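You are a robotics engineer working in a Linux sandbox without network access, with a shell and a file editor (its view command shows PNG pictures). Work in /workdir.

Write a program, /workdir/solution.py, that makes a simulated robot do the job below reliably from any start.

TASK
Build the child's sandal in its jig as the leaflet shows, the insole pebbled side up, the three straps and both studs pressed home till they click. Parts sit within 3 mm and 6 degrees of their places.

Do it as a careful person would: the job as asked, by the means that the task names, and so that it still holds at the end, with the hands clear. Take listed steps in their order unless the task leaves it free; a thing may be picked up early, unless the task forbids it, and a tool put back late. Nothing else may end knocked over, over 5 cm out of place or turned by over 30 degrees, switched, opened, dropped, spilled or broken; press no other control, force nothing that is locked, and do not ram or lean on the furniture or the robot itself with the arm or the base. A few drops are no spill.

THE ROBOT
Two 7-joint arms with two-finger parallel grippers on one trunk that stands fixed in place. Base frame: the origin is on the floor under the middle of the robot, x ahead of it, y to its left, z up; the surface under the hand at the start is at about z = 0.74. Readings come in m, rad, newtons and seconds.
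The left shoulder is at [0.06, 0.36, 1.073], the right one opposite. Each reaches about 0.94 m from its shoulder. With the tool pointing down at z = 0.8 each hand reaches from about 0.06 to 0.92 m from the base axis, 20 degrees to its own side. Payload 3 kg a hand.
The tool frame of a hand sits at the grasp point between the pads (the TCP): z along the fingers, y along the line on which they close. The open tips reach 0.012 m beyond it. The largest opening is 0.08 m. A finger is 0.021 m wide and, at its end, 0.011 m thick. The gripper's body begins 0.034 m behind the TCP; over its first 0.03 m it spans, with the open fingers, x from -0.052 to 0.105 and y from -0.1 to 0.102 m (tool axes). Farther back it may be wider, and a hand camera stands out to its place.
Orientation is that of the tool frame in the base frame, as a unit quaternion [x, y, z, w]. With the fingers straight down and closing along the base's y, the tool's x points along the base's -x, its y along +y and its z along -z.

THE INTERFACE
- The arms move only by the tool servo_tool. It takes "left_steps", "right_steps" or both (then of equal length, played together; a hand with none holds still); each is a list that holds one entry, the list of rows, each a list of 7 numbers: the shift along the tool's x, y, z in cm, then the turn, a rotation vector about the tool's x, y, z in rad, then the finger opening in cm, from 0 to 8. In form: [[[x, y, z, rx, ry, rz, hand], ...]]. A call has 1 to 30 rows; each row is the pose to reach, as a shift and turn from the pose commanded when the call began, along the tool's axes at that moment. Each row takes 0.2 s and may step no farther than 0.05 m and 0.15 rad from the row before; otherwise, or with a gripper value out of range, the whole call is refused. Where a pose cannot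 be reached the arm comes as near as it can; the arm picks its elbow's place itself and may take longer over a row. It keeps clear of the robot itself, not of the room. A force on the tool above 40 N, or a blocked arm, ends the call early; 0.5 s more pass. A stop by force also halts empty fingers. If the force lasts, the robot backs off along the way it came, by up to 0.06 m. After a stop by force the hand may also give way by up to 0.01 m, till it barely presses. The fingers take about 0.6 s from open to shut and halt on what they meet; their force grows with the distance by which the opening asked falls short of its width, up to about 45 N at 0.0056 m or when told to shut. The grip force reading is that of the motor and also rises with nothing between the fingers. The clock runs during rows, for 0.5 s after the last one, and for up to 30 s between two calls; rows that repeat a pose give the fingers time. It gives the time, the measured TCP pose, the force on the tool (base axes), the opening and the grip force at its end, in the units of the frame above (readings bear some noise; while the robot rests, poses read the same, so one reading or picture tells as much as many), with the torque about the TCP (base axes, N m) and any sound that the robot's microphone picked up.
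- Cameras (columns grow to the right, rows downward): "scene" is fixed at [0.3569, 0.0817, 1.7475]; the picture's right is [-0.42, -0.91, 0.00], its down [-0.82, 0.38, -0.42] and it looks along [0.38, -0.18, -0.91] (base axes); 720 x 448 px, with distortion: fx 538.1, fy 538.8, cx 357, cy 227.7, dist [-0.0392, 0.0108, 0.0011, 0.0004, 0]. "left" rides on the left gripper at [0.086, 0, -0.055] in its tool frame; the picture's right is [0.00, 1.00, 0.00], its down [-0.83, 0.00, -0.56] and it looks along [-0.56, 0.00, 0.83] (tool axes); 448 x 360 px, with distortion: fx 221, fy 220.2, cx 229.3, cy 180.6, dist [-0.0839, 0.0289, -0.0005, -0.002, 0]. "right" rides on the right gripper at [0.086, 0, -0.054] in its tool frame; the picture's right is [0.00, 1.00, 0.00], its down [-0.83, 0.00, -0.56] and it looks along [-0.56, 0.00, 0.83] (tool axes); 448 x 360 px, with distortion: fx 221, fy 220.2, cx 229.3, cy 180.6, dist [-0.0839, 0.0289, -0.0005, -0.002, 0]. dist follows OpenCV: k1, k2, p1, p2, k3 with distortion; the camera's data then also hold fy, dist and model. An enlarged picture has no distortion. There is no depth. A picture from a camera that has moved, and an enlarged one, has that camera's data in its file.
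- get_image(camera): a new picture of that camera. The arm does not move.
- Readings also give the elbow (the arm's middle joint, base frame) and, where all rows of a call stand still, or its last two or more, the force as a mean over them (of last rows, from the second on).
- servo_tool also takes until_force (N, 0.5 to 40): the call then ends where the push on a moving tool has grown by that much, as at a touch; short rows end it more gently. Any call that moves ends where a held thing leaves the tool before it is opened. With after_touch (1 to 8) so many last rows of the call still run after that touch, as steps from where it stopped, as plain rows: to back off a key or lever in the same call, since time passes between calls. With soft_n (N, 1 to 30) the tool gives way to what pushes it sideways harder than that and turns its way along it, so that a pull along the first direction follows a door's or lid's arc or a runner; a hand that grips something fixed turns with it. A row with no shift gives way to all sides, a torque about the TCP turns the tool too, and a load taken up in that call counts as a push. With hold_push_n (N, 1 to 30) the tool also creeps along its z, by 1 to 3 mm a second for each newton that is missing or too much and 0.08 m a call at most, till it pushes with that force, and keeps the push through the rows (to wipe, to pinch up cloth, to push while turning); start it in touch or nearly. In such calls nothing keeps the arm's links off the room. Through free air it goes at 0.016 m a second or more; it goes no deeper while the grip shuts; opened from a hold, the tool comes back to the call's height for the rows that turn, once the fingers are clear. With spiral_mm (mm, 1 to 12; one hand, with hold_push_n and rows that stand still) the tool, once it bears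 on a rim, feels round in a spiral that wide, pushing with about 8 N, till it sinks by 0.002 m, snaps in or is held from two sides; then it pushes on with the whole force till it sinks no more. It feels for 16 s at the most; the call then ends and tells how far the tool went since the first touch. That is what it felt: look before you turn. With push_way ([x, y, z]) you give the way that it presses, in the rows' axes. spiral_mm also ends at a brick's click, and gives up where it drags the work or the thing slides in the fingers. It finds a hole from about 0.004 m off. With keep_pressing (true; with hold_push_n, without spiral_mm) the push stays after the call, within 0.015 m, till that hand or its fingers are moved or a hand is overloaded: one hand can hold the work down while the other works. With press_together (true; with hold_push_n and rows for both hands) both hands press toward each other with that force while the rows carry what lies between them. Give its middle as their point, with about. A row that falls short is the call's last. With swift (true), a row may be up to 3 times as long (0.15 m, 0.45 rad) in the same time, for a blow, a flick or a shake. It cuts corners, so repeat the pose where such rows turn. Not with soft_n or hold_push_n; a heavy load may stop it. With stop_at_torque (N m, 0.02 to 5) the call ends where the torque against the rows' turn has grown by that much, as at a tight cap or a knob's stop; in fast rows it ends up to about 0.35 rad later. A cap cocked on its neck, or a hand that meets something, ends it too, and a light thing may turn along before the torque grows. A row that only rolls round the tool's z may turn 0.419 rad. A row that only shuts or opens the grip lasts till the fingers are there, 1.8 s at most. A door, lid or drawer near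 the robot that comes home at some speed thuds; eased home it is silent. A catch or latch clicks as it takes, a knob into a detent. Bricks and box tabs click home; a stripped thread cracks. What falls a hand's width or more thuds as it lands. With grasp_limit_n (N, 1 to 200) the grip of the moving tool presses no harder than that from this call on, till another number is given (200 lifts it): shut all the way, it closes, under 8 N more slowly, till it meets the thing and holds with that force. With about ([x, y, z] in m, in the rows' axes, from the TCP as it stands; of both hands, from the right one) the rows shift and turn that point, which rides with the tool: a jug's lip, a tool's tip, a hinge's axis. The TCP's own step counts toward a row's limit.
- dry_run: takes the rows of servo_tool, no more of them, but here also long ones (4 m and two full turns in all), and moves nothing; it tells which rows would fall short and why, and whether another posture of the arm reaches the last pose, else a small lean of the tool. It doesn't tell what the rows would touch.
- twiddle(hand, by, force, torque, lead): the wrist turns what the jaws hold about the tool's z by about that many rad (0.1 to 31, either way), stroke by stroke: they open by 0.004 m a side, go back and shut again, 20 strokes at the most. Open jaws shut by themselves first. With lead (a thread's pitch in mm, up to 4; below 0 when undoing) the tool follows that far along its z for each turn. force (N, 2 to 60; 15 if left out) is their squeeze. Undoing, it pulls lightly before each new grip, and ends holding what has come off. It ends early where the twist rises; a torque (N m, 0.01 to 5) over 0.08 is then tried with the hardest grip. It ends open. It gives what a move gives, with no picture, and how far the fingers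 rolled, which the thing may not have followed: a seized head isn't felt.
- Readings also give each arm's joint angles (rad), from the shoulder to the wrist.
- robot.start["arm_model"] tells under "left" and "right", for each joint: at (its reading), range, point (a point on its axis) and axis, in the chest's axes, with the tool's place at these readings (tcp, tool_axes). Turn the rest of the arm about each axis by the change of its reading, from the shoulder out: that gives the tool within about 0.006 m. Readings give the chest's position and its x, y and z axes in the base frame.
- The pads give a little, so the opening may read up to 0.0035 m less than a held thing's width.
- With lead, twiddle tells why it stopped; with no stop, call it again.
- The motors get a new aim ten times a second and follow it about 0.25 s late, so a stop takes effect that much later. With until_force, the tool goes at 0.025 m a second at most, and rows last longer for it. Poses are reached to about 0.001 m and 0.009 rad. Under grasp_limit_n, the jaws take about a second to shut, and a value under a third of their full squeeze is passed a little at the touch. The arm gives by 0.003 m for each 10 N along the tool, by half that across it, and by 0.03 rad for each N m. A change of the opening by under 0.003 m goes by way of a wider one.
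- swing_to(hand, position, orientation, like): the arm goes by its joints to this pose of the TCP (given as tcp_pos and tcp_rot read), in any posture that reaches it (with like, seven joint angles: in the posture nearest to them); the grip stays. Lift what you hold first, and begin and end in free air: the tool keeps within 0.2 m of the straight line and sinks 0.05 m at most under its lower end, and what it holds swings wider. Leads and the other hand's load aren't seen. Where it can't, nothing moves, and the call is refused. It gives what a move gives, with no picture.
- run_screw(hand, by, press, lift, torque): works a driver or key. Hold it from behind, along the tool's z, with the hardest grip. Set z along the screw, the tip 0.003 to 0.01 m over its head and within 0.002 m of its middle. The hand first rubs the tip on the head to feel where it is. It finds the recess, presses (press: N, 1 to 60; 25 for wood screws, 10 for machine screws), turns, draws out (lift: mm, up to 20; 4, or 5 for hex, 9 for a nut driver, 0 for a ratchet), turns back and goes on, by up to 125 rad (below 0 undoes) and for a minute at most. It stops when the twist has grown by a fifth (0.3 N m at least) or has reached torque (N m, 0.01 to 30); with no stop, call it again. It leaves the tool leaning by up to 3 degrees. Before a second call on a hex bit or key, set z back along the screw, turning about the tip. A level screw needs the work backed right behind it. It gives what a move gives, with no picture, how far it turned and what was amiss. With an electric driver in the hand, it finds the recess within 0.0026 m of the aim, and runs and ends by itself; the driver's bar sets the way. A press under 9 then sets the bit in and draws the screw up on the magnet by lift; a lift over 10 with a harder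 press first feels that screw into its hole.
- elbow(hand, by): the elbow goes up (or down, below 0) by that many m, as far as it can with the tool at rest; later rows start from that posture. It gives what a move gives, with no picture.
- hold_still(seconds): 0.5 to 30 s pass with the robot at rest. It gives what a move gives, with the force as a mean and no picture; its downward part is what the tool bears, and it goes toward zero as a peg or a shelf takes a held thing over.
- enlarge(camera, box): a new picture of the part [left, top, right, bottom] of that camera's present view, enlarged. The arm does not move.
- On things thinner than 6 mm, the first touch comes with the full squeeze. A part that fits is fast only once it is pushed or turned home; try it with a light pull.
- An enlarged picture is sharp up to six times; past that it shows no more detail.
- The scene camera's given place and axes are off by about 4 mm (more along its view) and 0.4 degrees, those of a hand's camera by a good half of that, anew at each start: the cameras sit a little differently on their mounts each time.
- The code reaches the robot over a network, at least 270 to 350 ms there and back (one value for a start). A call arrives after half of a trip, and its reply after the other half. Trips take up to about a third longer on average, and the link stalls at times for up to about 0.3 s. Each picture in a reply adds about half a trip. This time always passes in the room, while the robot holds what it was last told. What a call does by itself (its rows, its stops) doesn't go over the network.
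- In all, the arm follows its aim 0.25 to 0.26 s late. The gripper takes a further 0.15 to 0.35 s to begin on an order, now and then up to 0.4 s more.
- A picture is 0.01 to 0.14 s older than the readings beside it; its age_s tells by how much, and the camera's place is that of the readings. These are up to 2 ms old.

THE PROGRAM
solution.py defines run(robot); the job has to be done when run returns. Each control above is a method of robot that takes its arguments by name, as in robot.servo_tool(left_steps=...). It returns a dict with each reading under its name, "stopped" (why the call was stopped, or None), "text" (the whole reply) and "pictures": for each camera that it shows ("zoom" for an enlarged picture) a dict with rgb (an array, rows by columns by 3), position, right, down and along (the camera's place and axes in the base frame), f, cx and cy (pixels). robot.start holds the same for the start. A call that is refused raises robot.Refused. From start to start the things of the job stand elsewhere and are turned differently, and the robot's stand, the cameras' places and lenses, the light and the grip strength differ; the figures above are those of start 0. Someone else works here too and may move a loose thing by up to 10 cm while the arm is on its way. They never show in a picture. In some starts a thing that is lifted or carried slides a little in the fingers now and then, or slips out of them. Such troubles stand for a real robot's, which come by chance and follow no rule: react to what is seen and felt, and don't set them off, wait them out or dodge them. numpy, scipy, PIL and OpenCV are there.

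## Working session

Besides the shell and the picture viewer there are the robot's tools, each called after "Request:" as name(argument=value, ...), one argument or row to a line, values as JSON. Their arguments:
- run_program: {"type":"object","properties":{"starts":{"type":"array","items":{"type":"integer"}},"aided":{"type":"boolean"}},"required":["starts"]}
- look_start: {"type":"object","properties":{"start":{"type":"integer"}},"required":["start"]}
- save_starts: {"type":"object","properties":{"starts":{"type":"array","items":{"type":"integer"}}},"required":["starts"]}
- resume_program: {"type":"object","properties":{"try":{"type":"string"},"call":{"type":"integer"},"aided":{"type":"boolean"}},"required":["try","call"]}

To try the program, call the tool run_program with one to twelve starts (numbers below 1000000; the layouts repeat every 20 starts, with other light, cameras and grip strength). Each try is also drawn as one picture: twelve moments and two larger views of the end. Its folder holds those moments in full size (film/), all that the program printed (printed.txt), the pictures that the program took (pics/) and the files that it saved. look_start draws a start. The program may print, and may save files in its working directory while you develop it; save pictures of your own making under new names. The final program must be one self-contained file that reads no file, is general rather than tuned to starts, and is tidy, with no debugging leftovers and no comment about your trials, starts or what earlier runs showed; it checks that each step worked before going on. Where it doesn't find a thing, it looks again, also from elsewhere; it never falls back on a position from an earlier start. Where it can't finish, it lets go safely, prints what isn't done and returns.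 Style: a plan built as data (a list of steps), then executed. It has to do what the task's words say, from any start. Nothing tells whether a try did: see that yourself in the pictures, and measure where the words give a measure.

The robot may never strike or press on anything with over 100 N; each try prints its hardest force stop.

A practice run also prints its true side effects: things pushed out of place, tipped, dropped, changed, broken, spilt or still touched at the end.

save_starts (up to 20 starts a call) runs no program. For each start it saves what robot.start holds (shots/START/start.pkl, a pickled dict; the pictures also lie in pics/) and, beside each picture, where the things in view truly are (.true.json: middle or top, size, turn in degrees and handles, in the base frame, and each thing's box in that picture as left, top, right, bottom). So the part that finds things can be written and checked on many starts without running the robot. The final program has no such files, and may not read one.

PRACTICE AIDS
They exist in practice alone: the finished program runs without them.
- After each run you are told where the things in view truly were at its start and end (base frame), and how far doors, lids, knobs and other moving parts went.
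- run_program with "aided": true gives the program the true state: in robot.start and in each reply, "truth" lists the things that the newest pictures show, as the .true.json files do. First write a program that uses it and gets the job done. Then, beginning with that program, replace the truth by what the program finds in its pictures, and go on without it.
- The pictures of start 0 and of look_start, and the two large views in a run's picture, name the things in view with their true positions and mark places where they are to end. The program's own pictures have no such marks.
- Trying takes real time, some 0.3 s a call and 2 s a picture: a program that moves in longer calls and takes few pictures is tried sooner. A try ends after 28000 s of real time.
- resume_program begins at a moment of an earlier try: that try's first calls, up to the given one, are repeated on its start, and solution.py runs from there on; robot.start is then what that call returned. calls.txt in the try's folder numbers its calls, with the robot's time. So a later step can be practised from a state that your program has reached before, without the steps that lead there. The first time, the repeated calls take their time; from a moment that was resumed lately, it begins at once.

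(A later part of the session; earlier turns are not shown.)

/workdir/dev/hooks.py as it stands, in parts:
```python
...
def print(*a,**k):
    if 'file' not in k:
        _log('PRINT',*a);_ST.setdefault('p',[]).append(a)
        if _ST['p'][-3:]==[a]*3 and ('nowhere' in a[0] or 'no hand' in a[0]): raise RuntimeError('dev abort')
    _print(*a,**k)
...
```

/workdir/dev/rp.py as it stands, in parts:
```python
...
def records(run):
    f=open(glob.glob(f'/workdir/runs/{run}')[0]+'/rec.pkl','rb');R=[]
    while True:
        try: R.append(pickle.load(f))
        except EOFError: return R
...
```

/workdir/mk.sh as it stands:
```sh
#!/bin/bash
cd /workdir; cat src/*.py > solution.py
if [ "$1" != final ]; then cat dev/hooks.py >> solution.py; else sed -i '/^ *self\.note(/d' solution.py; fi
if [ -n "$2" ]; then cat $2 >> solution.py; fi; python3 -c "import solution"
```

View /workdir/pics/hl.png

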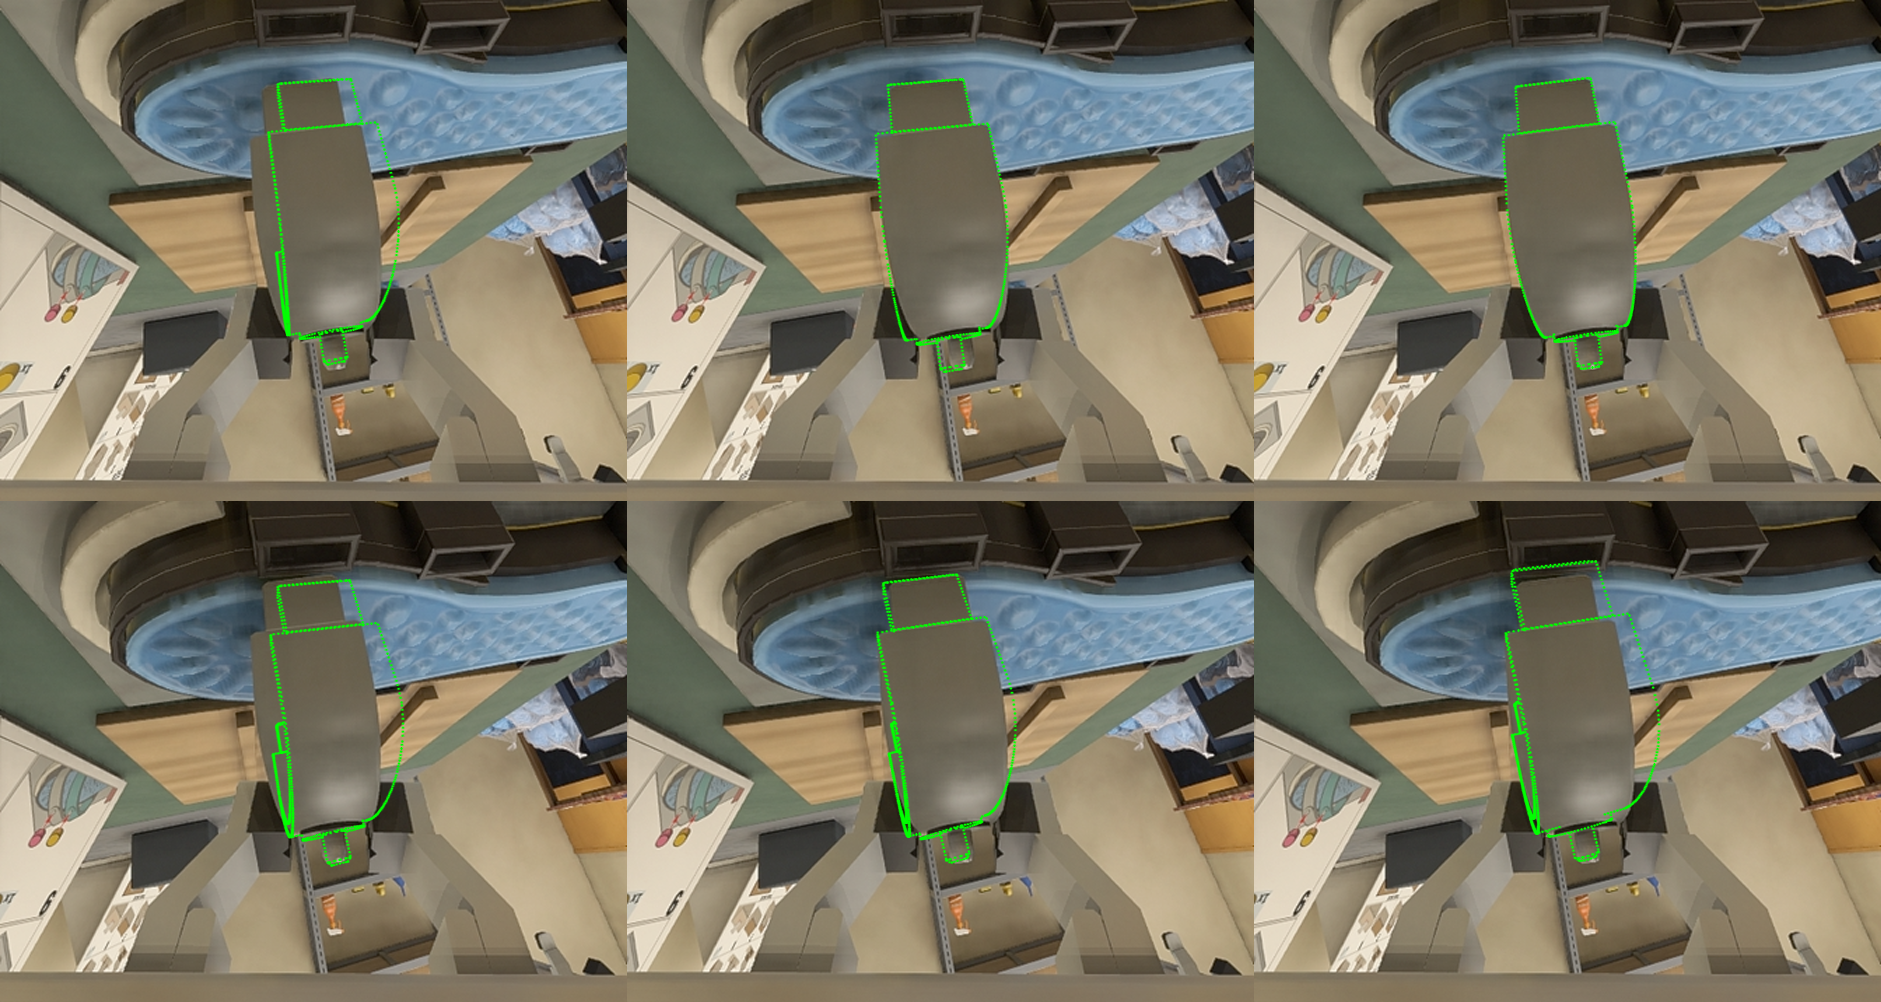

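```bash
cd /workdir; ./mk.sh; awk 'length>100' src/*.py
```

```text
            self.note("mouth", height, reached, aside[:2], (hand.tool - tool)[:2, 3], hand.force, hand.torque)
```

Request:
run_program(
  starts=[83,84,85,86,87,88,89,90,91,102],
  aided=true,
)

```text
start 83: the program ran to its end; ended at 780 s after 447 calls; force stops 0; side effects: none; picture: runs/036_start83/film.png
truly, at the start (base frame, m): sandal jig middle [0.615, 0.015, 0.751], turned -90.0 degrees; sandal sole middle [0.605, 0.184, 0.769], turned -88.0 degrees; heel ring middle [0.51, -0.295, 0.76], turned -90.0 degrees; heel core middle [0.5, -0.235, 0.76], turned -90.0 degrees; shank middle [0.59, -0.295, 0.76], turned -90.0 degrees; ball cushion middle [0.667, -0.29, 0.76], turned -90.0 degrees; sandal insole middle [0.601, 0.309, 0.762], turned -88.0 degrees; toe strap middle [0.614, -0.375, 0.766], turned 148.0 degrees; instep strap middle [0.908, -0.324, 0.774], turned 149.0 degrees; heel strap middle [0.601, -0.186, 0.76], turned -11.0 degrees; pink stud middle [0.695, -0.383, 0.746], turned 144.0 degrees; yellow stud middle [0.498, -0.394, 0.746], turned -137.0 degrees; sole board middle [0.603, 0.244, 0.749], turned -88.0 degrees; strap board middle [0.615, -0.205, 0.766], turned -90.0 degrees; sandal leaflet middle [0.948, 0.043, 0.873], turned -97.0 degrees
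truly, at the end (base frame, m): sandal jig middle [0.615, 0.015, 0.751], turned -90.0 degrees; sandal sole middle [0.615, 0.014, 0.763], turned -89.0 degrees; sandal insole middle [0.615, 0.015, 0.772], turned -90.0 degrees; toe strap middle [0.669, 0.015, 0.788], turned 90.0 degrees; instep strap middle [0.629, 0.017, 0.796], turned -89.0 degrees; heel strap middle [0.536, 0.015, 0.791], turned -90.0 degrees; pink stud middle [0.669, 0.015, 0.814], turned -170.0 degrees; yellow stud middle [0.629, 0.017, 0.83], turned 147.0 degrees; yellow duster middle [0.6, -0.574, 0.754]; green-banded insole pair middle [0.588, 0.62, 0.749], turned 178.0 degrees; orange-banded insole pair middle [0.682, 0.619, 0.749], turned -178.0 degrees; sample label middle [0.783, 0.605, 0.815], turned -90.0 degrees
The sandal is built.

start 84: the program ran to its end; ended at 889 s after 490 calls; force stops 0; side effects: none; picture: runs/036_start84/film.png
truly, at the start (base frame, m): sandal jig middle [0.665, 0.015, 0.751], turned -90.0 degrees; sandal sole middle [0.685, 0.179, 0.769], turned -91.0 degrees; heel ring middle [0.56, -0.295, 0.76], turned -90.0 degrees; heel core middle [0.55, -0.235, 0.76], turned -90.0 degrees; shank middle [0.64, -0.295, 0.76], turned -90.0 degrees; ball cushion middle [0.717, -0.29, 0.76], turned -90.0 degrees; sandal insole middle [0.688, 0.304, 0.762], turned -91.0 degrees; toe strap middle [0.922, -0.291, 0.766], turned 156.0 degrees; instep strap middle [0.689, -0.221, 0.782], turned 28.0 degrees; heel strap middle [0.581, -0.132, 0.778], turned -46.0 degrees; pink stud middle [0.521, -0.38, 0.746], turned 104.0 degrees; yellow stud middle [0.648, -0.349, 0.746], turned 119.0 degrees; sole board middle [0.686, 0.239, 0.749], turned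 -91.0 degrees; yellow duster middle [0.651, -0.574, 0.754]; sandal leaflet middle [0.943, 0.032, 0.873], turned -88.0 degrees; green buffing cloth middle [0.815, -0.582, 0.762]
truly, at the end (base frame, m): sandal jig middle [0.664, 0.015, 0.751], turned -90.0 degrees; sandal sole middle [0.664, 0.014, 0.763], turned -90.0 degrees; sandal insole middle [0.663, 0.014, 0.772], turned -90.0 degrees; toe strap middle [0.718, 0.014, 0.788], turned -90.0 degrees; instep strap middle [0.678, 0.016, 0.796], turned 90.0 degrees; heel strap middle [0.585, 0.015, 0.791], turned -90.0 degrees; pink stud middle [0.718, 0.014, 0.814], turned 120.0 degrees; yellow stud middle [0.678, 0.016, 0.83], turned -156.0 degrees; yellow-banded insole pair middle [0.544, 0.62, 0.749], turned -177.0 degrees; yellow duster middle [0.651, -0.574, 0.754]; green-banded insole pair middle [0.638, 0.62, 0.749], turned 178.0 degrees; orange-banded insole pair middle [0.732, 0.62, 0.749], turned -178.0 degrees; sample box right inner wall middle [0.639, 0.803, 0.741], turned to 0.0 degrees (shut 90.0, open 0.0)
truly, parts that move: sample box right inner wall turns from 90 (shut) to 0 (open) degrees: 0 at the start, 0 to 0 on the way, 0 at the end
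The sandal is built.

start 85: the program ran to its end; ended at 850 s after 479 calls; force stops 0; side effects: none; picture: runs/036_start85/film.png
truly, at the start (base frame, m): sandal jig middle [0.615, 0.115, 0.751], turned -90.0 degrees; sandal sole middle [0.615, 0.274, 0.769], turned -90.0 degrees; heel ring middle [0.51, -0.195, 0.76], turned -90.0 degrees; heel core middle [0.5, -0.135, 0.76], turned -90.0 degrees; shank middle [0.59, -0.195, 0.76], turned -90.0 degrees; ball cushion middle [0.667, -0.19, 0.76], turned -90.0 degrees; sandal insole middle [0.615, 0.399, 0.762], turned -90.0 degrees; toe strap middle [0.861, -0.179, 0.766], turned 167.0 degrees; instep strap middle [0.85, -0.234, 0.774], turned 6.0 degrees; heel strap middle [0.583, -0.255, 0.755], turned -147.0 degrees; pink stud middle [0.629, -0.049, 0.754], turned 88.0 degrees; yellow stud middle [0.782, 0.032, 0.746], turned -168.0 degrees; sole board middle [0.615, 0.335, 0.749], turned -90.0 degrees; strap board middle [0.615, -0.105, 0.766], turned -90.0 degrees; sandal leaflet middle [0.938, 0.125, 0.873], turned -92.0 degrees; yellow duster middle [0.6, -0.474, 0.754]
truly, at the end (base frame, m): sandal jig middle [0.615, 0.115, 0.751], turned -90.0 degrees; sandal sole middle [0.614, 0.114, 0.763], turned -90.0 degrees; sandal insole middle [0.614, 0.115, 0.772], turned -90.0 degrees; toe strap middle [0.668, 0.114, 0.788], turned -90.0 degrees; instep strap middle [0.628, 0.117, 0.796], turned 90.0 degrees; heel strap middle [0.535, 0.116, 0.791], turned -90.0 degrees; pink stud middle [0.668, 0.114, 0.814], turned -155.0 degrees; yellow stud middle [0.628, 0.117, 0.83], turned -141.0 degrees; yellow duster middle [0.6, -0.474, 0.754]; sole board middle [0.615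, 0.335, 0.749], turned -90.0 degrees; orange-banded insole pair middle [0.682, 0.719, 0.749], turned -178.0 degrees
The sandal is built.

start 86: the program ran to its end; ended at 769 s after 443 calls; force stops 0; side effects: none; picture: runs/036_start86/film.png
truly, at the start (base frame, m): sandal jig middle [0.615, 0.015, 0.751], turned -90.0 degrees; sandal sole middle [0.599, 0.177, 0.769], turned -87.0 degrees; heel ring middle [0.505, -0.305, 0.76], turned -88.0 degrees; heel core middle [0.493, -0.246, 0.76], turned -88.0 degrees; shank middle [0.585, -0.302, 0.76], turned -88.0 degrees; ball cushion middle [0.662, -0.294, 0.76], turned -88.0 degrees; sandal insole middle [0.594, 0.302, 0.762], turned -87.0 degrees; toe strap middle [0.708, -0.125, 0.774], turned 16.0 degrees; instep strap middle [0.647, -0.217, 0.782], turned 173.0 degrees; heel strap middle [0.678, -0.411, 0.752], turned 3.0 degrees; pink stud middle [0.804, -0.313, 0.746], turned -16.0 degrees; yellow stud middle [0.569, -0.166, 0.754], turned -121.0 degrees; strap board middle [0.607, -0.211, 0.766], turned -88.0 degrees; sole board middle [0.597, 0.238, 0.749], turned -87.0 degrees; yellow duster middle [0.601, -0.574, 0.754]; green buffing cloth middle [0.765, -0.582, 0.762]
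truly, at the end (base frame, m): sandal jig middle [0.615, 0.015, 0.751], turned -90.0 degrees; sandal sole middle [0.614, 0.015, 0.763], turned -90.0 degrees; sandal insole middle [0.614, 0.016, 0.772], turned -90.0 degrees; toe strap middle [0.668, 0.015, 0.788], turned 90.0 degrees; instep strap middle [0.628, 0.017, 0.796], turned 90.0 degrees; heel strap middle [0.535, 0.016, 0.791], turned -90.0 degrees; pink stud middle [0.668, 0.015, 0.814], turned -38.0 degrees; yellow stud middle [0.628, 0.017, 0.83], turned 140.0 degrees; yellow-banded insole pair middle [0.494, 0.62, 0.749], turned -177.0 degrees; yellow duster middle [0.601, -0.574, 0.754]; green-banded insole pair middle [0.588, 0.62, 0.749], turned 178.0 degrees; orange-banded insole pair middle [0.682, 0.62, 0.749], turned -178.0 degrees; sample box right inner wall middle [0.589, 0.803, 0.741], turned to 0.0 degrees (shut 90.0, open 0.0); sample box right wall top middle [0.589, 0.842, 0.741], turned to 0.0 degrees (shut 90.0, open 0.0); sample label middle [0.783, 0.605, 0.815], turned -90.0 degrees; sample box right front ear middle [0.498, 0.897, 0.741], turned to -0.0 degrees (shut 90.0, open 0.0)
truly, parts that move: sample box right inner wall turns from 90 (shut) to 0 (open) degrees: 0 at the start, 0 to 0 on the way, 0 at the end; sample box right wall top turns from 90 (shut) to 0 (open) degrees: 0 at the start, 0 to 0 on the way, 0 at the end; sample box right front ear turns from 90 (shut) to 0 (open) degrees: -0 at the start, -0 to -0 on the way, -0 at the end
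The sandal is built.

start 87: the program ran to its end; ended at 846 s after 475 calls; force stops 0; side effects: none; picture: runs/036_start87/film.png
truly, at the start (base frame, m): sandal jig middle [0.665, 0.065, 0.751], turned -90.0 degrees; sandal sole middle [0.671, 0.23, 0.769], turned -84.0 degrees; heel ring middle [0.571, -0.247, 0.76], turned -87.0 degrees; heel core middle [0.558, -0.188, 0.76], turned -87.0 degrees; shank middle [0.651, -0.243, 0.76], turned -87.0 degrees; ball cushion middle [0.728, -0.235, 0.76], turned -87.0 degrees; sandal insole middle [0.659, 0.354, 0.762], turned -84.0 degrees; toe strap middle [0.806, -0.212, 0.774], turned -115.0 degrees; instep strap middle [0.502, 0.081, 0.774], turned -76.0 degrees; heel strap middle [0.71, -0.148, 0.76], turned 81.0 degrees; pink stud middle [0.683, -0.034, 0.754], turned -71.0 degrees; yellow stud middle [0.869, -0.284, 0.746], turned -58.0 degrees; strap board middle [0.672, -0.152, 0.766], turned -87.0 degrees; sole board middle [0.665, 0.29, 0.749], turned -84.0 degrees; yellow duster middle [0.651, -0.524, 0.754]; green buffing cloth middle [0.815, -0.532, 0.762]
truly, at the end (base frame, m): sandal jig middle [0.665, 0.065, 0.751], turned -90.0 degrees; sandal sole middle [0.665, 0.065, 0.763], turned -90.0 degrees; sandal insole middle [0.664, 0.066, 0.772], turned -90.0 degrees; toe strap middle [0.719, 0.066, 0.788], turned -90.0 degrees; instep strap middle [0.679, 0.068, 0.796], turned -90.0 degrees; heel strap middle [0.586, 0.067, 0.791], turned -90.0 degrees; pink stud middle [0.719, 0.066, 0.814], turned -78.0 degrees; yellow stud middle [0.679, 0.068, 0.83], turned -65.0 degrees; yellow-banded insole pair middle [0.544, 0.67, 0.749], turned -177.0 degrees; yellow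 duster middle [0.651, -0.524, 0.754]; green-banded insole pair middle [0.638, 0.67, 0.749], turned 178.0 degrees; orange-banded insole pair middle [0.732, 0.67, 0.749], turned -178.0 degrees
pink stud: the fingers did not close on the pink stud; looking again.
The sandal is built.

start 88: the program ran to its end; ended at 1070 s after 569 calls; force stops 0; side effects: none; picture: runs/036_start88/film.png
truly, at the start (base frame, m): sandal jig middle [0.565, -0.035, 0.751], turned -90.0 degrees; sandal sole middle [0.565, 0.124, 0.769], turned -90.0 degrees; heel ring middle [0.46, -0.345, 0.76], turned -90.0 degrees; heel core middle [0.45, -0.285, 0.76], turned -90.0 degrees; shank middle [0.54, -0.345, 0.76], turned -90.0 degrees; ball cushion middle [0.617, -0.34, 0.76], turned -90.0 degrees; sandal insole middle [0.565, 0.249, 0.762], turned -90.0 degrees; toe strap middle [0.535, -0.434, 0.766], turned 77.0 degrees; instep strap middle [0.593, -0.276, 0.782], turned -3.0 degrees; heel strap middle [0.877, -0.306, 0.752], turned 55.0 degrees; pink stud middle [0.635, -0.399, 0.746], turned -171.0 degrees; yellow stud middle [0.473, -0.418, 0.746], turned -104.0 degrees; strap board middle [0.565, -0.255, 0.766], turned -90.0 degrees; yellow duster middle [0.551, -0.624, 0.754]; sole board middle [0.565, 0.185, 0.749], turned -90.0 degrees; green buffing cloth middle [0.715, -0.632, 0.762]
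truly, at the end (base frame, m): sandal jig middle [0.565, -0.035, 0.751], turned -90.0 degrees; sandal sole middle [0.565, -0.036, 0.763], turned -90.0 degrees; sandal insole middle [0.566, -0.036, 0.772], turned -90.0 degrees; toe strap middle [0.619, -0.036, 0.788], turned 90.0 degrees; instep strap middle [0.579, -0.034, 0.796], turned -90.0 degrees; heel strap middle [0.486, -0.034, 0.791], turned -90.0 degrees; pink stud middle [0.619, -0.036, 0.814], turned 97.0 degrees; yellow stud middle [0.579, -0.034, 0.83], turned -151.0 degrees; yellow-banded insole pair middle [0.444, 0.57, 0.749], turned -177.0 degrees; green-banded insole pair middle [0.538, 0.57, 0.749], turned 178.0 degrees; yellow duster middle [0.551, -0.624, 0.754]; orange-banded insole pair middle [0.632, 0.57, 0.749], turned -178.0 degrees; sample box right inner wall middle [0.539, 0.753, 0.741], turned to 0.0 degrees (shut 90.0, open 0.0); sample box right wall top middle [0.539, 0.792, 0.741], turned to 0.0 degrees (shut 90.0, open 0.0); sample label middle [0.733, 0.555, 0.815], turned -90.0 degrees; sample box right outer wall middle [0.539, 0.832, 0.741], turned to -0.0 degrees (shut 90.0, open 0.0)
truly, parts that move: sample box right inner wall turns from 90 (shut) to 0 (open) degrees: 0 at the start, 0 to 0 on the way, 0 at the end; sample box right wall top turns from 90 (shut) to 0 (open) degrees: 0 at the start, 0 to 0 on the way, 0 at the end; sample box right outer wall turns from 90 (shut) to 0 (open) degrees: -0 at the start, -0 to -0 on the way, -0 at the end
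toe strap: the right hand was stopped (stopped (right hand): the held thing left the tool; the commanded pose is now the measured one); looking again.
The sandal is built.

start 89: the program ran to its end; ended at 813 s after 464 calls; force stops 0; side effects: none; picture: runs/036_start89/film.png
truly, at the start (base frame, m): sandal jig middle [0.715, -0.085, 0.751], turned -90.0 degrees; sandal sole middle [0.741, 0.098, 0.769], turned -95.0 degrees; heel ring middle [0.61, -0.395, 0.76], turned -90.0 degrees; heel core middle [0.6, -0.335, 0.76], turned -90.0 degrees; shank middle [0.69, -0.395, 0.76], turned -90.0 degrees; ball cushion middle [0.767, -0.39, 0.76], turned -90.0 degrees; sandal insole middle [0.675, 0.209, 0.762], turned -86.0 degrees; toe strap middle [0.722, -0.199, 0.774], turned 17.0 degrees; instep strap middle [0.744, -0.279, 0.782], turned -139.0 degrees; heel strap middle [0.614, -0.215, 0.766], turned 95.0 degrees; pink stud middle [0.634, -0.459, 0.746], turned -151.0 degrees; yellow stud middle [0.809, -0.32, 0.754], turned -5.0 degrees; strap board middle [0.715, -0.305, 0.766], turned -90.0 degrees; sole board middle [0.679, 0.145, 0.749], turned -86.0 degrees
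truly, at the end (base frame, m): sandal jig middle [0.715, -0.085, 0.751], turned -90.0 degrees; sandal sole middle [0.715, -0.085, 0.763], turned -89.0 degrees; shank middle [0.698, -0.081, 0.764], turned -89.0 degrees; ball cushion middle [0.76, -0.086, 0.764], turned -90.0 degrees; sandal insole middle [0.715, -0.085, 0.772], turned -89.0 degrees; toe strap middle [0.769, -0.085, 0.788], turned 91.0 degrees; instep strap middle [0.728, -0.083, 0.796], turned -89.0 degrees; heel strap middle [0.636, -0.085, 0.791], turned -89.0 degrees; pink stud middle [0.769, -0.085, 0.814], turned -56.0 degrees; yellow stud middle [0.728, -0.083, 0.83], turned 48.0 degrees; yellow-banded insole pair middle [0.594, 0.52, 0.749], turned -177.0 degrees; green-banded insole pair middle [0.688, 0.52, 0.749], turned 178.0 degrees; yellow duster middle [0.701, -0.674, 0.754]; sample box right inner wall middle [0.689, 0.703, 0.741], turned to 0.0 degrees (shut 90.0, open 0.0)
truly, parts that move: sample box right inner wall turns from 90 (shut) to 0 (open) degrees: 0 at the start, 0 to 0 on the way, 0 at the end
The sandal is built.

start 90: the program ran to its end; ended at 889 s after 498 calls; force stops 0; side effects: none; picture: runs/036_start90/film.png
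truly, at the start (base frame, m): sandal jig middle [0.665, 0.115, 0.751], turned -90.0 degrees; sandal sole middle [0.633, 0.285, 0.769], turned -96.0 degrees; heel ring middle [0.567, -0.187, 0.76], turned -91.0 degrees; heel core middle [0.558, -0.127, 0.76], turned -91.0 degrees; shank middle [0.647, -0.189, 0.76], turned -91.0 degrees; ball cushion middle [0.724, -0.186, 0.76], turned -91.0 degrees; sandal insole middle [0.645, 0.409, 0.762], turned -96.0 degrees; toe strap middle [0.874, -0.282, 0.766], turned -1.0 degrees; instep strap middle [0.854, -0.233, 0.774], turned 8.0 degrees; heel strap middle [0.636, -0.07, 0.766], turned -67.0 degrees; pink stud middle [0.636, -0.276, 0.746], turned -122.0 degrees; yellow stud middle [0.825, 0.062, 0.746], turned 90.0 degrees; sole board middle [0.639, 0.345, 0.749], turned -96.0 degrees; strap board middle [0.673, -0.1, 0.766], turned -91.0 degrees; yellow duster middle [0.651, -0.474, 0.754]
truly, at the end (base frame, m): sandal jig middle [0.665, 0.115, 0.751], turned -90.0 degrees; sandal sole middle [0.664, 0.114, 0.763], turned -90.0 degrees; sandal insole middle [0.664, 0.114, 0.772], turned -89.0 degrees; toe strap middle [0.718, 0.114, 0.788], turned -90.0 degrees; instep strap middle [0.678, 0.116, 0.796], turned 90.0 degrees; heel strap middle [0.585, 0.115, 0.791], turned -90.0 degrees; pink stud middle [0.718, 0.114, 0.814], turned 88.0 degrees; yellow stud middle [0.678, 0.116, 0.83], turned 167.0 degrees; yellow-banded insole pair middle [0.544, 0.72, 0.749], turned -177.0 degrees; yellow duster middle [0.651, -0.474, 0.754]; green-banded insole pair middle [0.638, 0.72, 0.749], turned 178.0 degrees; sole board middle [0.639, 0.345, 0.749], turned -96.0 degrees
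The sandal is built.

start 91: the program ran to its end; ended at 768 s after 442 calls; force stops 0; side effects: none; picture: runs/036_start91/film.png
truly, at the start (base frame, m): sandal jig middle [0.715, 0.065, 0.751], turned -90.0 degrees; sandal sole middle [0.686, 0.224, 0.769], turned 90.0 degrees; heel ring middle [0.61, -0.245, 0.76], turned -90.0 degrees; heel core middle [0.6, -0.185, 0.76], turned -90.0 degrees; shank middle [0.69, -0.245, 0.76], turned -90.0 degrees; ball cushion middle [0.767, -0.24, 0.76], turned -90.0 degrees; sandal insole middle [0.732, 0.35, 0.762], turned -93.0 degrees; toe strap middle [0.86, -0.339, 0.766], turned -31.0 degrees; instep strap middle [0.71, -0.141, 0.782], turned -68.0 degrees; heel strap middle [0.637, -0.065, 0.763], turned 146.0 degrees; pink stud middle [0.804, -0.05, 0.754], turned 136.0 degrees; yellow stud middle [0.725, -0.31, 0.746], turned 111.0 degrees; strap board middle [0.715, -0.155, 0.766], turned -90.0 degrees; sole board middle [0.729, 0.285, 0.749], turned -93.0 degrees; yellow duster middle [0.701, -0.524, 0.754]
truly, at the end (base frame, m): sandal jig middle [0.715, 0.065, 0.751], turned -90.0 degrees; sandal sole middle [0.714, 0.065, 0.763], turned -90.0 degrees; ball cushion middle [0.76, 0.064, 0.764], turned -88.0 degrees; sandal insole middle [0.714, 0.065, 0.772], turned -90.0 degrees; toe strap middle [0.768, 0.065, 0.788], turned 90.0 degrees; instep strap middle [0.728, 0.067, 0.796], turned -90.0 degrees; heel strap middle [0.635, 0.066, 0.791], turned -90.0 degrees; pink stud middle [0.768, 0.065, 0.814], turned -169.0 degrees; yellow stud middle [0.728, 0.067, 0.83], turned 92.0 degrees; yellow-banded insole pair middle [0.594, 0.67, 0.749], turned -177.0 degrees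; yellow duster middle [0.701, -0.524, 0.754]; green-banded insole pair middle [0.688, 0.67, 0.749], turned 178.0 degrees
The sandal is built.

start 102: the program ran to its end; ended at 844 s after 496 calls; force stops 0; side effects: none; picture: runs/036_start102/film.png
truly, at the start (base frame, m): sandal jig middle [0.665, 0.015, 0.751], turned -90.0 degrees; sandal sole middle [0.703, 0.179, 0.769], turned -86.0 degrees; heel ring middle [0.56, -0.295, 0.76], turned -90.0 degrees; heel core middle [0.55, -0.235, 0.76], turned -90.0 degrees; shank middle [0.64, -0.295, 0.76], turned -90.0 degrees; ball cushion middle [0.717, -0.29, 0.76], turned -90.0 degrees; sandal insole middle [0.693, 0.304, 0.762], turned -86.0 degrees; toe strap middle [0.492, -0.248, 0.766], turned -93.0 degrees; instep strap middle [0.629, -0.388, 0.774], turned -15.0 degrees; heel strap middle [0.586, -0.155, 0.779], turned -90.0 degrees; pink stud middle [0.707, -0.228, 0.754], turned -151.0 degrees; yellow stud middle [0.788, -0.362, 0.746], turned 105.0 degrees; sole board middle [0.698, 0.24, 0.749], turned -86.0 degrees; strap board middle [0.665, -0.205, 0.766], turned -90.0 degrees; yellow duster middle [0.65, -0.574, 0.754]; green-banded insole pair middle [0.638, 0.62, 0.749], turned 178.0 degrees
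truly, at the end (base frame, m): sandal jig middle [0.665, 0.015, 0.751], turned -90.0 degrees; sandal sole middle [0.665, 0.015, 0.763], turned -90.0 degrees; sandal insole middle [0.664, 0.015, 0.772], turned -90.0 degrees; toe strap middle [0.719, 0.015, 0.788], turned -90.0 degrees; instep strap middle [0.679, 0.017, 0.796], turned -90.0 degrees; heel strap middle [0.586, 0.016, 0.791], turned -90.0 degrees; pink stud middle [0.719, 0.015, 0.814], turned 143.0 degrees; yellow stud middle [0.679, 0.017, 0.83], turned 8.0 degrees; yellow-banded insole pair middle [0.544, 0.619, 0.749], turned -177.0 degrees; yellow duster middle [0.65, -0.574, 0.754]; green-banded insole pair middle [0.638, 0.62, 0.749], turned 178.0 degrees; orange-banded insole pair middle [0.732, 0.619, 0.749], turned -178.0 degrees
sole: the left hand was stopped (stopped in row 4 (left hand): the held thing left the tool; the commanded pose is now the measured one); looking again.
The sandal is built.
```

```bash
cd /workdir; for r in runs/036_start*; do echo "== $r snaps $(grep -c 'SOUND.*snap' $r/dev.txt) pops $(grep -c 'SOUND.*pop' $r/dev.txt) thuds $(grep -c 'SOUND.*thud' $r/dev.txt) mouth $(grep -c '\] mouth' $r/dev.txt)"; grep -E "PRESS|REFUSED|STOP" $r/dev.txt | cut -c1-120; awk '$3=="hold" && $4<0.5' $r/dev.txt; done; grep -E "^\[(5[0-9]|6[0-9]|7[0-9]|1[0-3][0-9]) " runs/036_start102/dev.txt | grep -E "sole|hold|load|felt" | cut -c1-170 | head -24; grep -B8 -A8 "PRINT pink" runs/036_start87/dev.txt | cut -c1-170
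```

```text
== runs/036_start102 snaps 5 pops 0 thuds 0 mouth 34
[64 121s] STOP stopped in row 4 (left hand): the held thing left the tool; the commanded pose is now the measured one
== runs/036_start83 snaps 5 pops 0 thuds 0 mouth 45
[345 603s] hold 0.24 0.59 3.32
== runs/036_start84 snaps 5 pops 0 thuds 0 mouth 38
[215 381s] PRESS core
[286 519s] REFUSED swing_to it found no way there; nothing moved
== runs/036_start85 snaps 5 pops 0 thuds 0 mouth 38
[213 369s] PRESS core
[268 478s] PRESS insole
[301 548s] REFUSED swing_to it found no way there; nothing moved
[382 688s] hold 0.45 0.45 0.36
== runs/036_start86 snaps 5 pops 0 thuds 0 mouth 37
== runs/036_start87 snaps 5 pops 0 thuds 0 mouth 44
[68 131s] hold 0.34 0.64 2.38
== runs/036_start88 snaps 5 pops 0 thuds 0 mouth 38
[249 455s] PRESS insole
[268 502s] PRESS insole
[329 626s] STOP stopped (right hand): the held thing left the tool; the commanded pose is now the measured one
[475 901s] hold 0.49 0.50 0.56
== runs/036_start89 snaps 5 pops 0 thuds 0 mouth 39
[92 172s] REFUSED swing_to it found no way there; nothing moved
[217 389s] PRESS core
== runs/036_start90 snaps 4 pops 0 thuds 0 mouth 36
[410 732s] PRESS pink stud
[433 773s] PRESS pink stud
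[343 606s] hold 0.41 0.41 0.32
[345 608s] hold 0.45 0.45 0.29
== runs/036_start91 snaps 5 pops 0 thuds 0 mouth 37
[53 89s] sight sole [('(702.6,179.7,767.4) y4.2 t0.0', 0.59)] 1.22
[53 89s] sight insole [('(693.8,304.3,761.0) y4.5 t0.0', 0.84)] 0.71
[57 103s] measure sole True (702.4,179.8,768.0) y4.3 t0.3 [0.73, 0.72] 0.73
[57 103s] plan sole left final w58.3 tilt 0/0 0.07
[64 121s] PRINT sole: the left hand was stopped (stopped in row 4 (left hand): the held thing left the tool; the commanded pose is now the measured one); looking again.
[70 130s] measure insole True (693.4,304.7,760.9) y4.3 t0.3 [0.85, 0.92] 0.51
[112 202s] measure sole True (715.0,181.8,768.1) y-1.9 t0.2 [0.69, 0.71] 1.62
[116 210s] plan sole left final w58.3 tilt 0/0 0.06
[123 228s] picked sole 58.40
[127 233s] hold 0.63 0.67 0.44
[127 233s] load shift [-0.2,0.8,-1.3] rot [0.,0.,0.] open 58.40
[129 236s] hold 0.60 0.64 0.42
[129 236s] load shift [-0.1,-0.,0.] rot [0.,0.,0.] open 58.40
[353 629s] push 0.84 [-4.3,-3.4,7.9] [-100.,-160.,-30.] 1
[354 630s] push 0.84 [-0.4,-1.1,7.7] [-120.,-60.,40.] 1
[355 632s] push 0.84 [0.4,-1.2,9.2] [-130.,-70.,10.] 1
[363 646s] measure heel strap True (585.0,66.7,790.9) y-0.0 t0.0 [0.61, 0.68] 2.84
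[363 646s] offset heel strap [0.1,0.1] [0.1,-0.1,-0.4] base (664.0,65.6,763.0) y0.1 t0.0
[363 646s] DONE heel strap
[367 654s] measure pink stud True (682.9,-33.7,755.2) y18.0 t0.0 [0.81, 0.74] 0.65
[367 654s] plan pink stud right final w19 tilt 5/5 0.60
[374 669s] PRINT pink stud: the fingers did not close on the pink stud; looking again.
[380 680s] measure yellow stud True (868.7,-283.3,747.3) y3.2 t0.4 [0.85, 0.84] 0.52
[384 687s] measure pink stud False (682.9,-33.7,755.2) y18.0 t0.0 [-1, -1] 1.58
[388 696s] measure pink stud False (682.9,-33.7,755.2) y18.0 t0.0 [-1, -1] 1.68
[392 704s] sight pink stud [('(748.5,-47.7,754.7) y25.4 t0.0', 0.82)] 0.35
[396 710s] measure pink stud True (748.3,-48.3,755.2) y28.7 t0.8 [0.79, 0.85] 0.51
[400 716s] measure sole True (664.0,65.9,762.7) y0.2 t0.5 [0.72, 0.76] 0.71
[400 716s] plan pink stud right final w19 tilt 5/5 0.65
[407 732s] picked pink stud 17.80
```

```bash
cd /workdir; awk -F'[][ ]' '$2>=362 && $2<=455' runs/036_start90/dev.txt | cut -c1-190; grep SOUND runs/036_start90/dev.txt
```

```text
[362 635s] measure heel strap True (584.2,115.3,790.7) y-0.4 t0.7 [0.6, 0.79] 2.74
[362 635s] offset heel strap [0.6,0.7] [-0.5,-0.1,-0.7] base (663.9,113.7,763.0) y-0.3 t0.0
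[362 635s] DONE heel strap
[367 650s] measure pink stud True (636.1,-275.8,747.2) y3.2 t0.4 [0.83, 0.82] 0.54
[367 650s] plan pink stud right final w19 tilt 10/10 0.80
[374 666s] picked pink stud 18.00
[378 674s] hold 0.90 0.87 0.95
[378 674s] load shift [0.,-0.1,0.1] rot [-0.,0.,-0.] open 18.00
[380 676s] hold 0.89 0.87 2.32
[380 676s] load shift [0.,-0.,-0.] rot [-0.,0.,-0.] open 18.00
[381 679s] mouth 8.50 7.59 [0.,0.] [0.,0.3] [0.6,0.8,0.] [-10.,10.,0.]
[382 680s] mouth 6.30 6.79 [0.1,0.1] [-0.3,0.5] [-0.4,0.8,-0.1] [0.,30.,0.]
[383 681s] mouth 4.10 5.09 [0.,0.1] [-0.4,-0.5] [-0.6,0.1,-0.2] [10.,-30.,-10.]
[384 683s] mouth 1.90 2.29 [-0.,0.2] [-0.3,-0.2] [0.5,0.1,0.] [20.,-10.,10.]
[385 684s] push 3.19 [0.3,0.3,1.4] [-20.,20.,10.] 0
[386 686s] push 2.39 [1.8,0.9,4.7] [0.,50.,10.] 0
[387 688s] push 2.39 [-3.4,-2.1,10.1] [-80.,100.,10.] 0
[388 689s] push 2.39 [-2.9,-4.1,11.7] [-60.,110.,40.] 0
[389 691s] push 2.29 [-2.5,-2.7,17.1] [-70.,110.,-10.] 0
[390 692s] push 2.29 [-4.5,-4.,21.] [-40.,90.,10.] 0
[391 694s] push 2.19 [-6.8,-5.8,23.8] [-70.,60.,-50.] 0
[392 696s] push 1.99 [-4.3,-2.,25.7] [-40.,80.,-20.] 0
[393 697s] push 1.19 [-5.6,-2.8,27.4] [-50.,70.,10.] 0
[394 698s] push 1.09 [-3.5,-4.8,29.6] [-20.,80.,-10.] 0
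[395 699s] push 1.09 [-1.7,-1.9,29.3] [-10.,60.,-20.] 0
[396 700s] push 1.09 [-2.2,-2.,31.1] [-20.,90.,0.] 0
[406 723s] measure pink stud True (717.9,113.2,814.6) y-123.3 t0.0 [0.82, 0.85] 0.72
[406 723s] offset pink stud [0.6,0.] [0.2,-0.2,0.6] base (717.7,113.4,784.8) y0.3 t0.0
[410 732s] measure sole True (663.4,113.3,762.5) y-0.1 t0.0 [0.71, 0.65] 0.88
[410 732s] PRESS pink stud
[414 743s] felt 3.50 at [1.,-0.3,15.] [0.3,0.3,0.3]
[415 745s] push 5.45 [0.1,0.5,3.1] [-30.,20.,0.] 0
[416 746s] push 5.35 [-2.9,2.3,8.7] [60.,100.,30.] 0
[417 748s] push 5.45 [-2.1,2.8,11.8] [40.,10.,20.] 0
[418 750s] push 5.35 [-4.2,1.9,14.7] [30.,40.,-10.] 0
[419 751s] push 5.35 [-7.3,3.3,21.7] [10.,80.,10.] 0
[420 753s] push 5.25 [-4.7,2.3,25.6] [100.,40.,0.] 0
[421 754s] push 5.25 [-5.,1.6,28.1] [60.,30.,10.] 0
[422 756s] push 5.25 [-5.3,1.9,30.5] [50.,90.,0.] 0
[429 766s] measure pink stud True (717.8,113.5,814.4) y-108.4 t0.5 [0.89, 0.9] 0.64
[429 766s] offset pink stud [0.5,0.5] [0.2,-0.2,0.4] base (717.6,113.7,784.8) y0.4 t0.0
[433 773s] measure sole True (663.5,113.5,762.4) y-0.1 t0.8 [0.7, 0.64] 0.69
[433 773s] PRESS pink stud
[437 785s] felt 3.50 at [-0.1,-0.5,15.2] [0.8,0.3,0.3]
[438 786s] push 5.28 [-1.1,-0.8,3.6] [-10.,40.,-10.] 0
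[439 788s] push 5.18 [0.1,2.,8.6] [30.,0.,20.] 0
[440 790s] push 5.18 [-2.8,1.4,14.] [20.,60.,10.] 0
[441 791s] push 5.08 [-6.6,2.,17.3] [20.,60.,-50.] 0
[442 793s] push 5.08 [-4.4,1.7,20.8] [30.,50.,-10.] 0
[443 794s] push 5.18 [-5.8,1.9,25.7] [50.,70.,-10.] 0
[444 796s] push 5.18 [-5.3,2.6,29.4] [20.,70.,10.] 0
[445 797s] push 5.18 [-5.3,2.4,30.1] [50.,120.,40.] 0
[452 808s] measure pink stud True (717.9,113.3,814.5) y-107.9 t0.7 [0.92, 0.86] 0.61
[452 808s] offset pink stud [0.6,0.7] [0.,-0.3,0.5] base (717.9,113.6,784.7) y0.5 t0.0
[452 808s] DONE pink stud
[276 486s] SOUND heard: snap
[314 553s] SOUND heard: snap
[353 621s] SOUND heard: snap
[477 853s] SOUND heard: snap
```

```bash
cd /workdir/dev; export OMP_NUM_THREADS=1; python3 - <<'EOF'
from rp import *
import re
R=records('036_start90')
for k in (386,393): print(k,R[k][2]['text'][:900],'\n')
for run in sorted(glob.glob('/workdir/runs/036_start*')):
    R=records(os.path.basename(run));last={}
    for n,a,r in R:
        if isinstance(r,str): continue
        for t in r.get('truth') or []:
            last[t['name']]=t
    print(os.path.basename(run),*[(n,np.round(1000*(np.array(last[n]['middle'])-last[b]['middle']),1)) for n,b in (('pink stud','toe strap'),('yellow stud','instep strap'))],last['pink stud']['middle'])
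print(last['pink stud'])
EOF
cd ..; for s in 83 84 86 89; do echo "-- $s"; awk '/picked pink/{p=1} /DONE pink/{p=0} p' runs/036_start$s/dev.txt | grep -E "push|SOUND|offset" | cut -c1-120; done; echo; awk '/picked yellow/{p=1} /DONE yellow/{p=0} p' runs/036_start90/dev.txt | grep -E "push|SOUND|offset" | cut -c1-120
```

```text
386 clock: 685.8
left_tcp_pos: [0.38, 0.5499, 1.0002]
left_tcp_rot: [-0.001, 1.0, -0.001, 0.001]
left_ft_force: [-0.3, -1.0, -0.1]
left_wrist_torque: [-0.03, -0.02, 0.0]
left_opening: 0.0701
left_grasp_force: 0.1
left_joint angles: [-0.531, -0.445, -0.007, 2.723, 0.0, 0.862, -0.534]
left_elbow: [0.0066, 0.3301, 1.3915]
right_tcp_pos: [0.7191, 0.114, 0.8209]
right_tcp_rot: [0.962, 0.256, 0.088, -0.023]
right_ft_force: [1.8, 0.9, 4.7]
right_wrist_torque: [0.0, 0.05, 0.01]
right_opening: 0.018
right_grasp_force: 38.0
right_joint angles: [0.599, 1.101, 0.047, 1.03, -0.08, 0.833, -2.997]
right_elbow: [0.3234, -0.1769, 1.1402]
right joints allow a turn about the tool's z of: [5.411, -0.698]
chest position: [-0.0002, -0.0, 1.073]
chest axes: [[1.0, 0.0, 0.0001], [0.0, 1.0, 0.0], [-0.0001, 0.0, 1.0]] 

393 clock: 697.0
left_tcp_pos: [0.3794, 0.5497, 1.0005]
left_tcp_rot: [-0.001, 1.0, -0.001, 0.002]
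left_ft_force: [0.0, -0.5, 0.1]
left_wrist_torque: [0.01, 0.02, 0.01]
left_opening: 0.0701
left_grasp_force: 0.1
left_joint angles: [-0.531, -0.445, -0.007, 2.723, 0.0, 0.862, -0.534]
left_elbow: [0.0066, 0.3301, 1.3915]
right_tcp_pos: [0.7197, 0.1145, 0.8197]
right_tcp_rot: [0.962, 0.256, 0.094, -0.025]
right_ft_force: [-5.6, -2.8, 27.4]
right_wrist_torque: [-0.05, 0.07, 0.01]
right_opening: 0.018
right_grasp_force: 38.0
right_joint angles: [0.597, 1.101, 0.049, 1.038, -0.086, 0.81, -2.993]
right_elbow: [0.32, -0.1778, 1.1409]
right joints allow a turn about the tool's z of: [5.411, -0.698]
chest position: [-0.0008, -0.0003, 1.0729]
chest axes: [[1.0, 0.0, 0.0008], [0.0, 1.0, 0.0002], [-0.0008, -0.0002, 1.0]] 

-- 83
[392 685s] SOUND heard: snap
[392 685s] push 2.30 [-0.4,-1.7,2.9] [40.,20.,10.] 0
[393 686s] push 2.30 [-2.4,-2.2,6.8] [0.,40.,20.] 1
[394 688s] push 2.30 [0.3,-1.3,7.4] [40.,20.,0.] 1
[395 689s] push 2.30 [0.,-1.4,9.] [50.,40.,0.] 1
[396 690s] push 2.30 [0.,-1.6,9.3] [-20.,30.,20.] 1
[405 705s] offset pink stud [0.6,0.] [-0.1,-0.2,0.6] base (669.1,15.4,784.8) y0.3 t0.0
-- 84
[434 785s] SOUND heard: snap
[434 785s] push 2.20 [-1.5,0.7,3.3] [-50.,-20.,10.] 0
[435 786s] push 2.20 [-2.,-0.2,5.7] [-50.,50.,-20.] 1
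[436 788s] push 2.20 [-3.8,-1.6,8.7] [-70.,80.,60.] 1
[437 789s] push 2.20 [-1.8,-0.2,8.2] [-30.,0.,-20.] 1
[438 790s] push 2.20 [-2.2,-0.7,10.7] [-50.,10.,30.] 1
[447 806s] offset pink stud [0.8,0.] [-0.1,-0.4,0.7] base (718.0,14.3,784.8) y-0.0 t0.0
-- 86
[382 662s] SOUND heard: snap
[382 662s] push 2.74 [0.,-1.5,2.6] [20.,-20.,-10.] 0
[383 664s] push 2.74 [-2.1,-1.2,5.8] [-50.,30.,20.] 1
[384 665s] push 2.74 [-4.8,-1.1,9.2] [-40.,30.,10.] 1
[393 680s] offset pink stud [1.,0.4] [-0.1,-0.1,1.] base (668.1,15.1,784.8) y-0.4 t0.0
-- 89
[407 720s] SOUND heard: snap
[407 720s] push 2.30 [-1.3,-1.1,3.6] [-20.,40.,40.] 0
[408 722s] push 2.30 [-1.8,-1.8,5.8] [-10.,80.,-10.] 1
[409 723s] push 2.30 [-0.5,0.1,8.7] [-10.,70.,0.] 1
[410 724s] push 2.30 [-4.1,-1.9,8.8] [-10.,120.,0.] 1
[411 725s] push 2.30 [-4.,-2.6,10.9] [-30.,110.,20.] 1
[420 739s] offset pink stud [1.5,0.] [0.7,1.3,0.1] base (769.1,-86.6,784.7) y-0.1 t0.0

[477 853s] SOUND heard: snap
[477 853s] push 2.11 [0.2,0.4,4.5] [70.,20.,-10.] 0
[478 855s] push 2.11 [-0.9,0.3,7.1] [70.,70.,-40.] 1
[479 856s] push 2.11 [-2.5,1.2,8.7] [60.,90.,10.] 1
[480 857s] push 2.11 [-2.3,1.6,10.8] [60.,110.,-40.] 1
[489 870s] offset yellow stud [1.1,0.5] [-0.,-0.3,1.] base (677.6,116.7,792.7) y-0.2 t0.0Traceback (most recent call last):
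  File "<stdin>", line 11, in <module>
KeyError: 'middle'
```

```bash
cd /workdir; for r in runs/02[1-9]_start* runs/03[0-6]_start*; do [ -f $r/dev.txt ] || continue; grep -q "DONE yellow" $r/dev.txt || continue; n=$(grep -c 'SOUND.*snap' $r/dev.txt); [ $n != 5 ] && echo "$r snaps $n: $(grep SOUND $r/dev.txt | sed 's/ [0-9]*s\] SOUND heard://' | tr '\n' ' ')"; done; cat runs/0[23]*/dev.txt | grep SOUND | sed 's/.*SOUND//' | sort | uniq -c
```

```text
runs/023_start12 snaps 3: [729 thud [936 snap [987 snap [1049 snap 
runs/023_start15 snaps 4: [600 snap [669 snap [693 thud [1016 snap [1082 snap 
runs/023_start4 snaps 3: [304 thud, thud, thud [916 snap [984 snap [1220 snap 
runs/027_start39 snaps 6: [274 snap [311 snap [349 snap [383 snap [449 snap [450 pop [469 snap 
runs/036_start90 snaps 4: [276 snap [314 snap [353 snap [477 snap 
      1  heard: pop
    376  heard: snap
      9  heard: thud
      3  heard: thud, thud
      2  heard: thud, thud, thud
      1  heard: thud, thud, thud, thud
```

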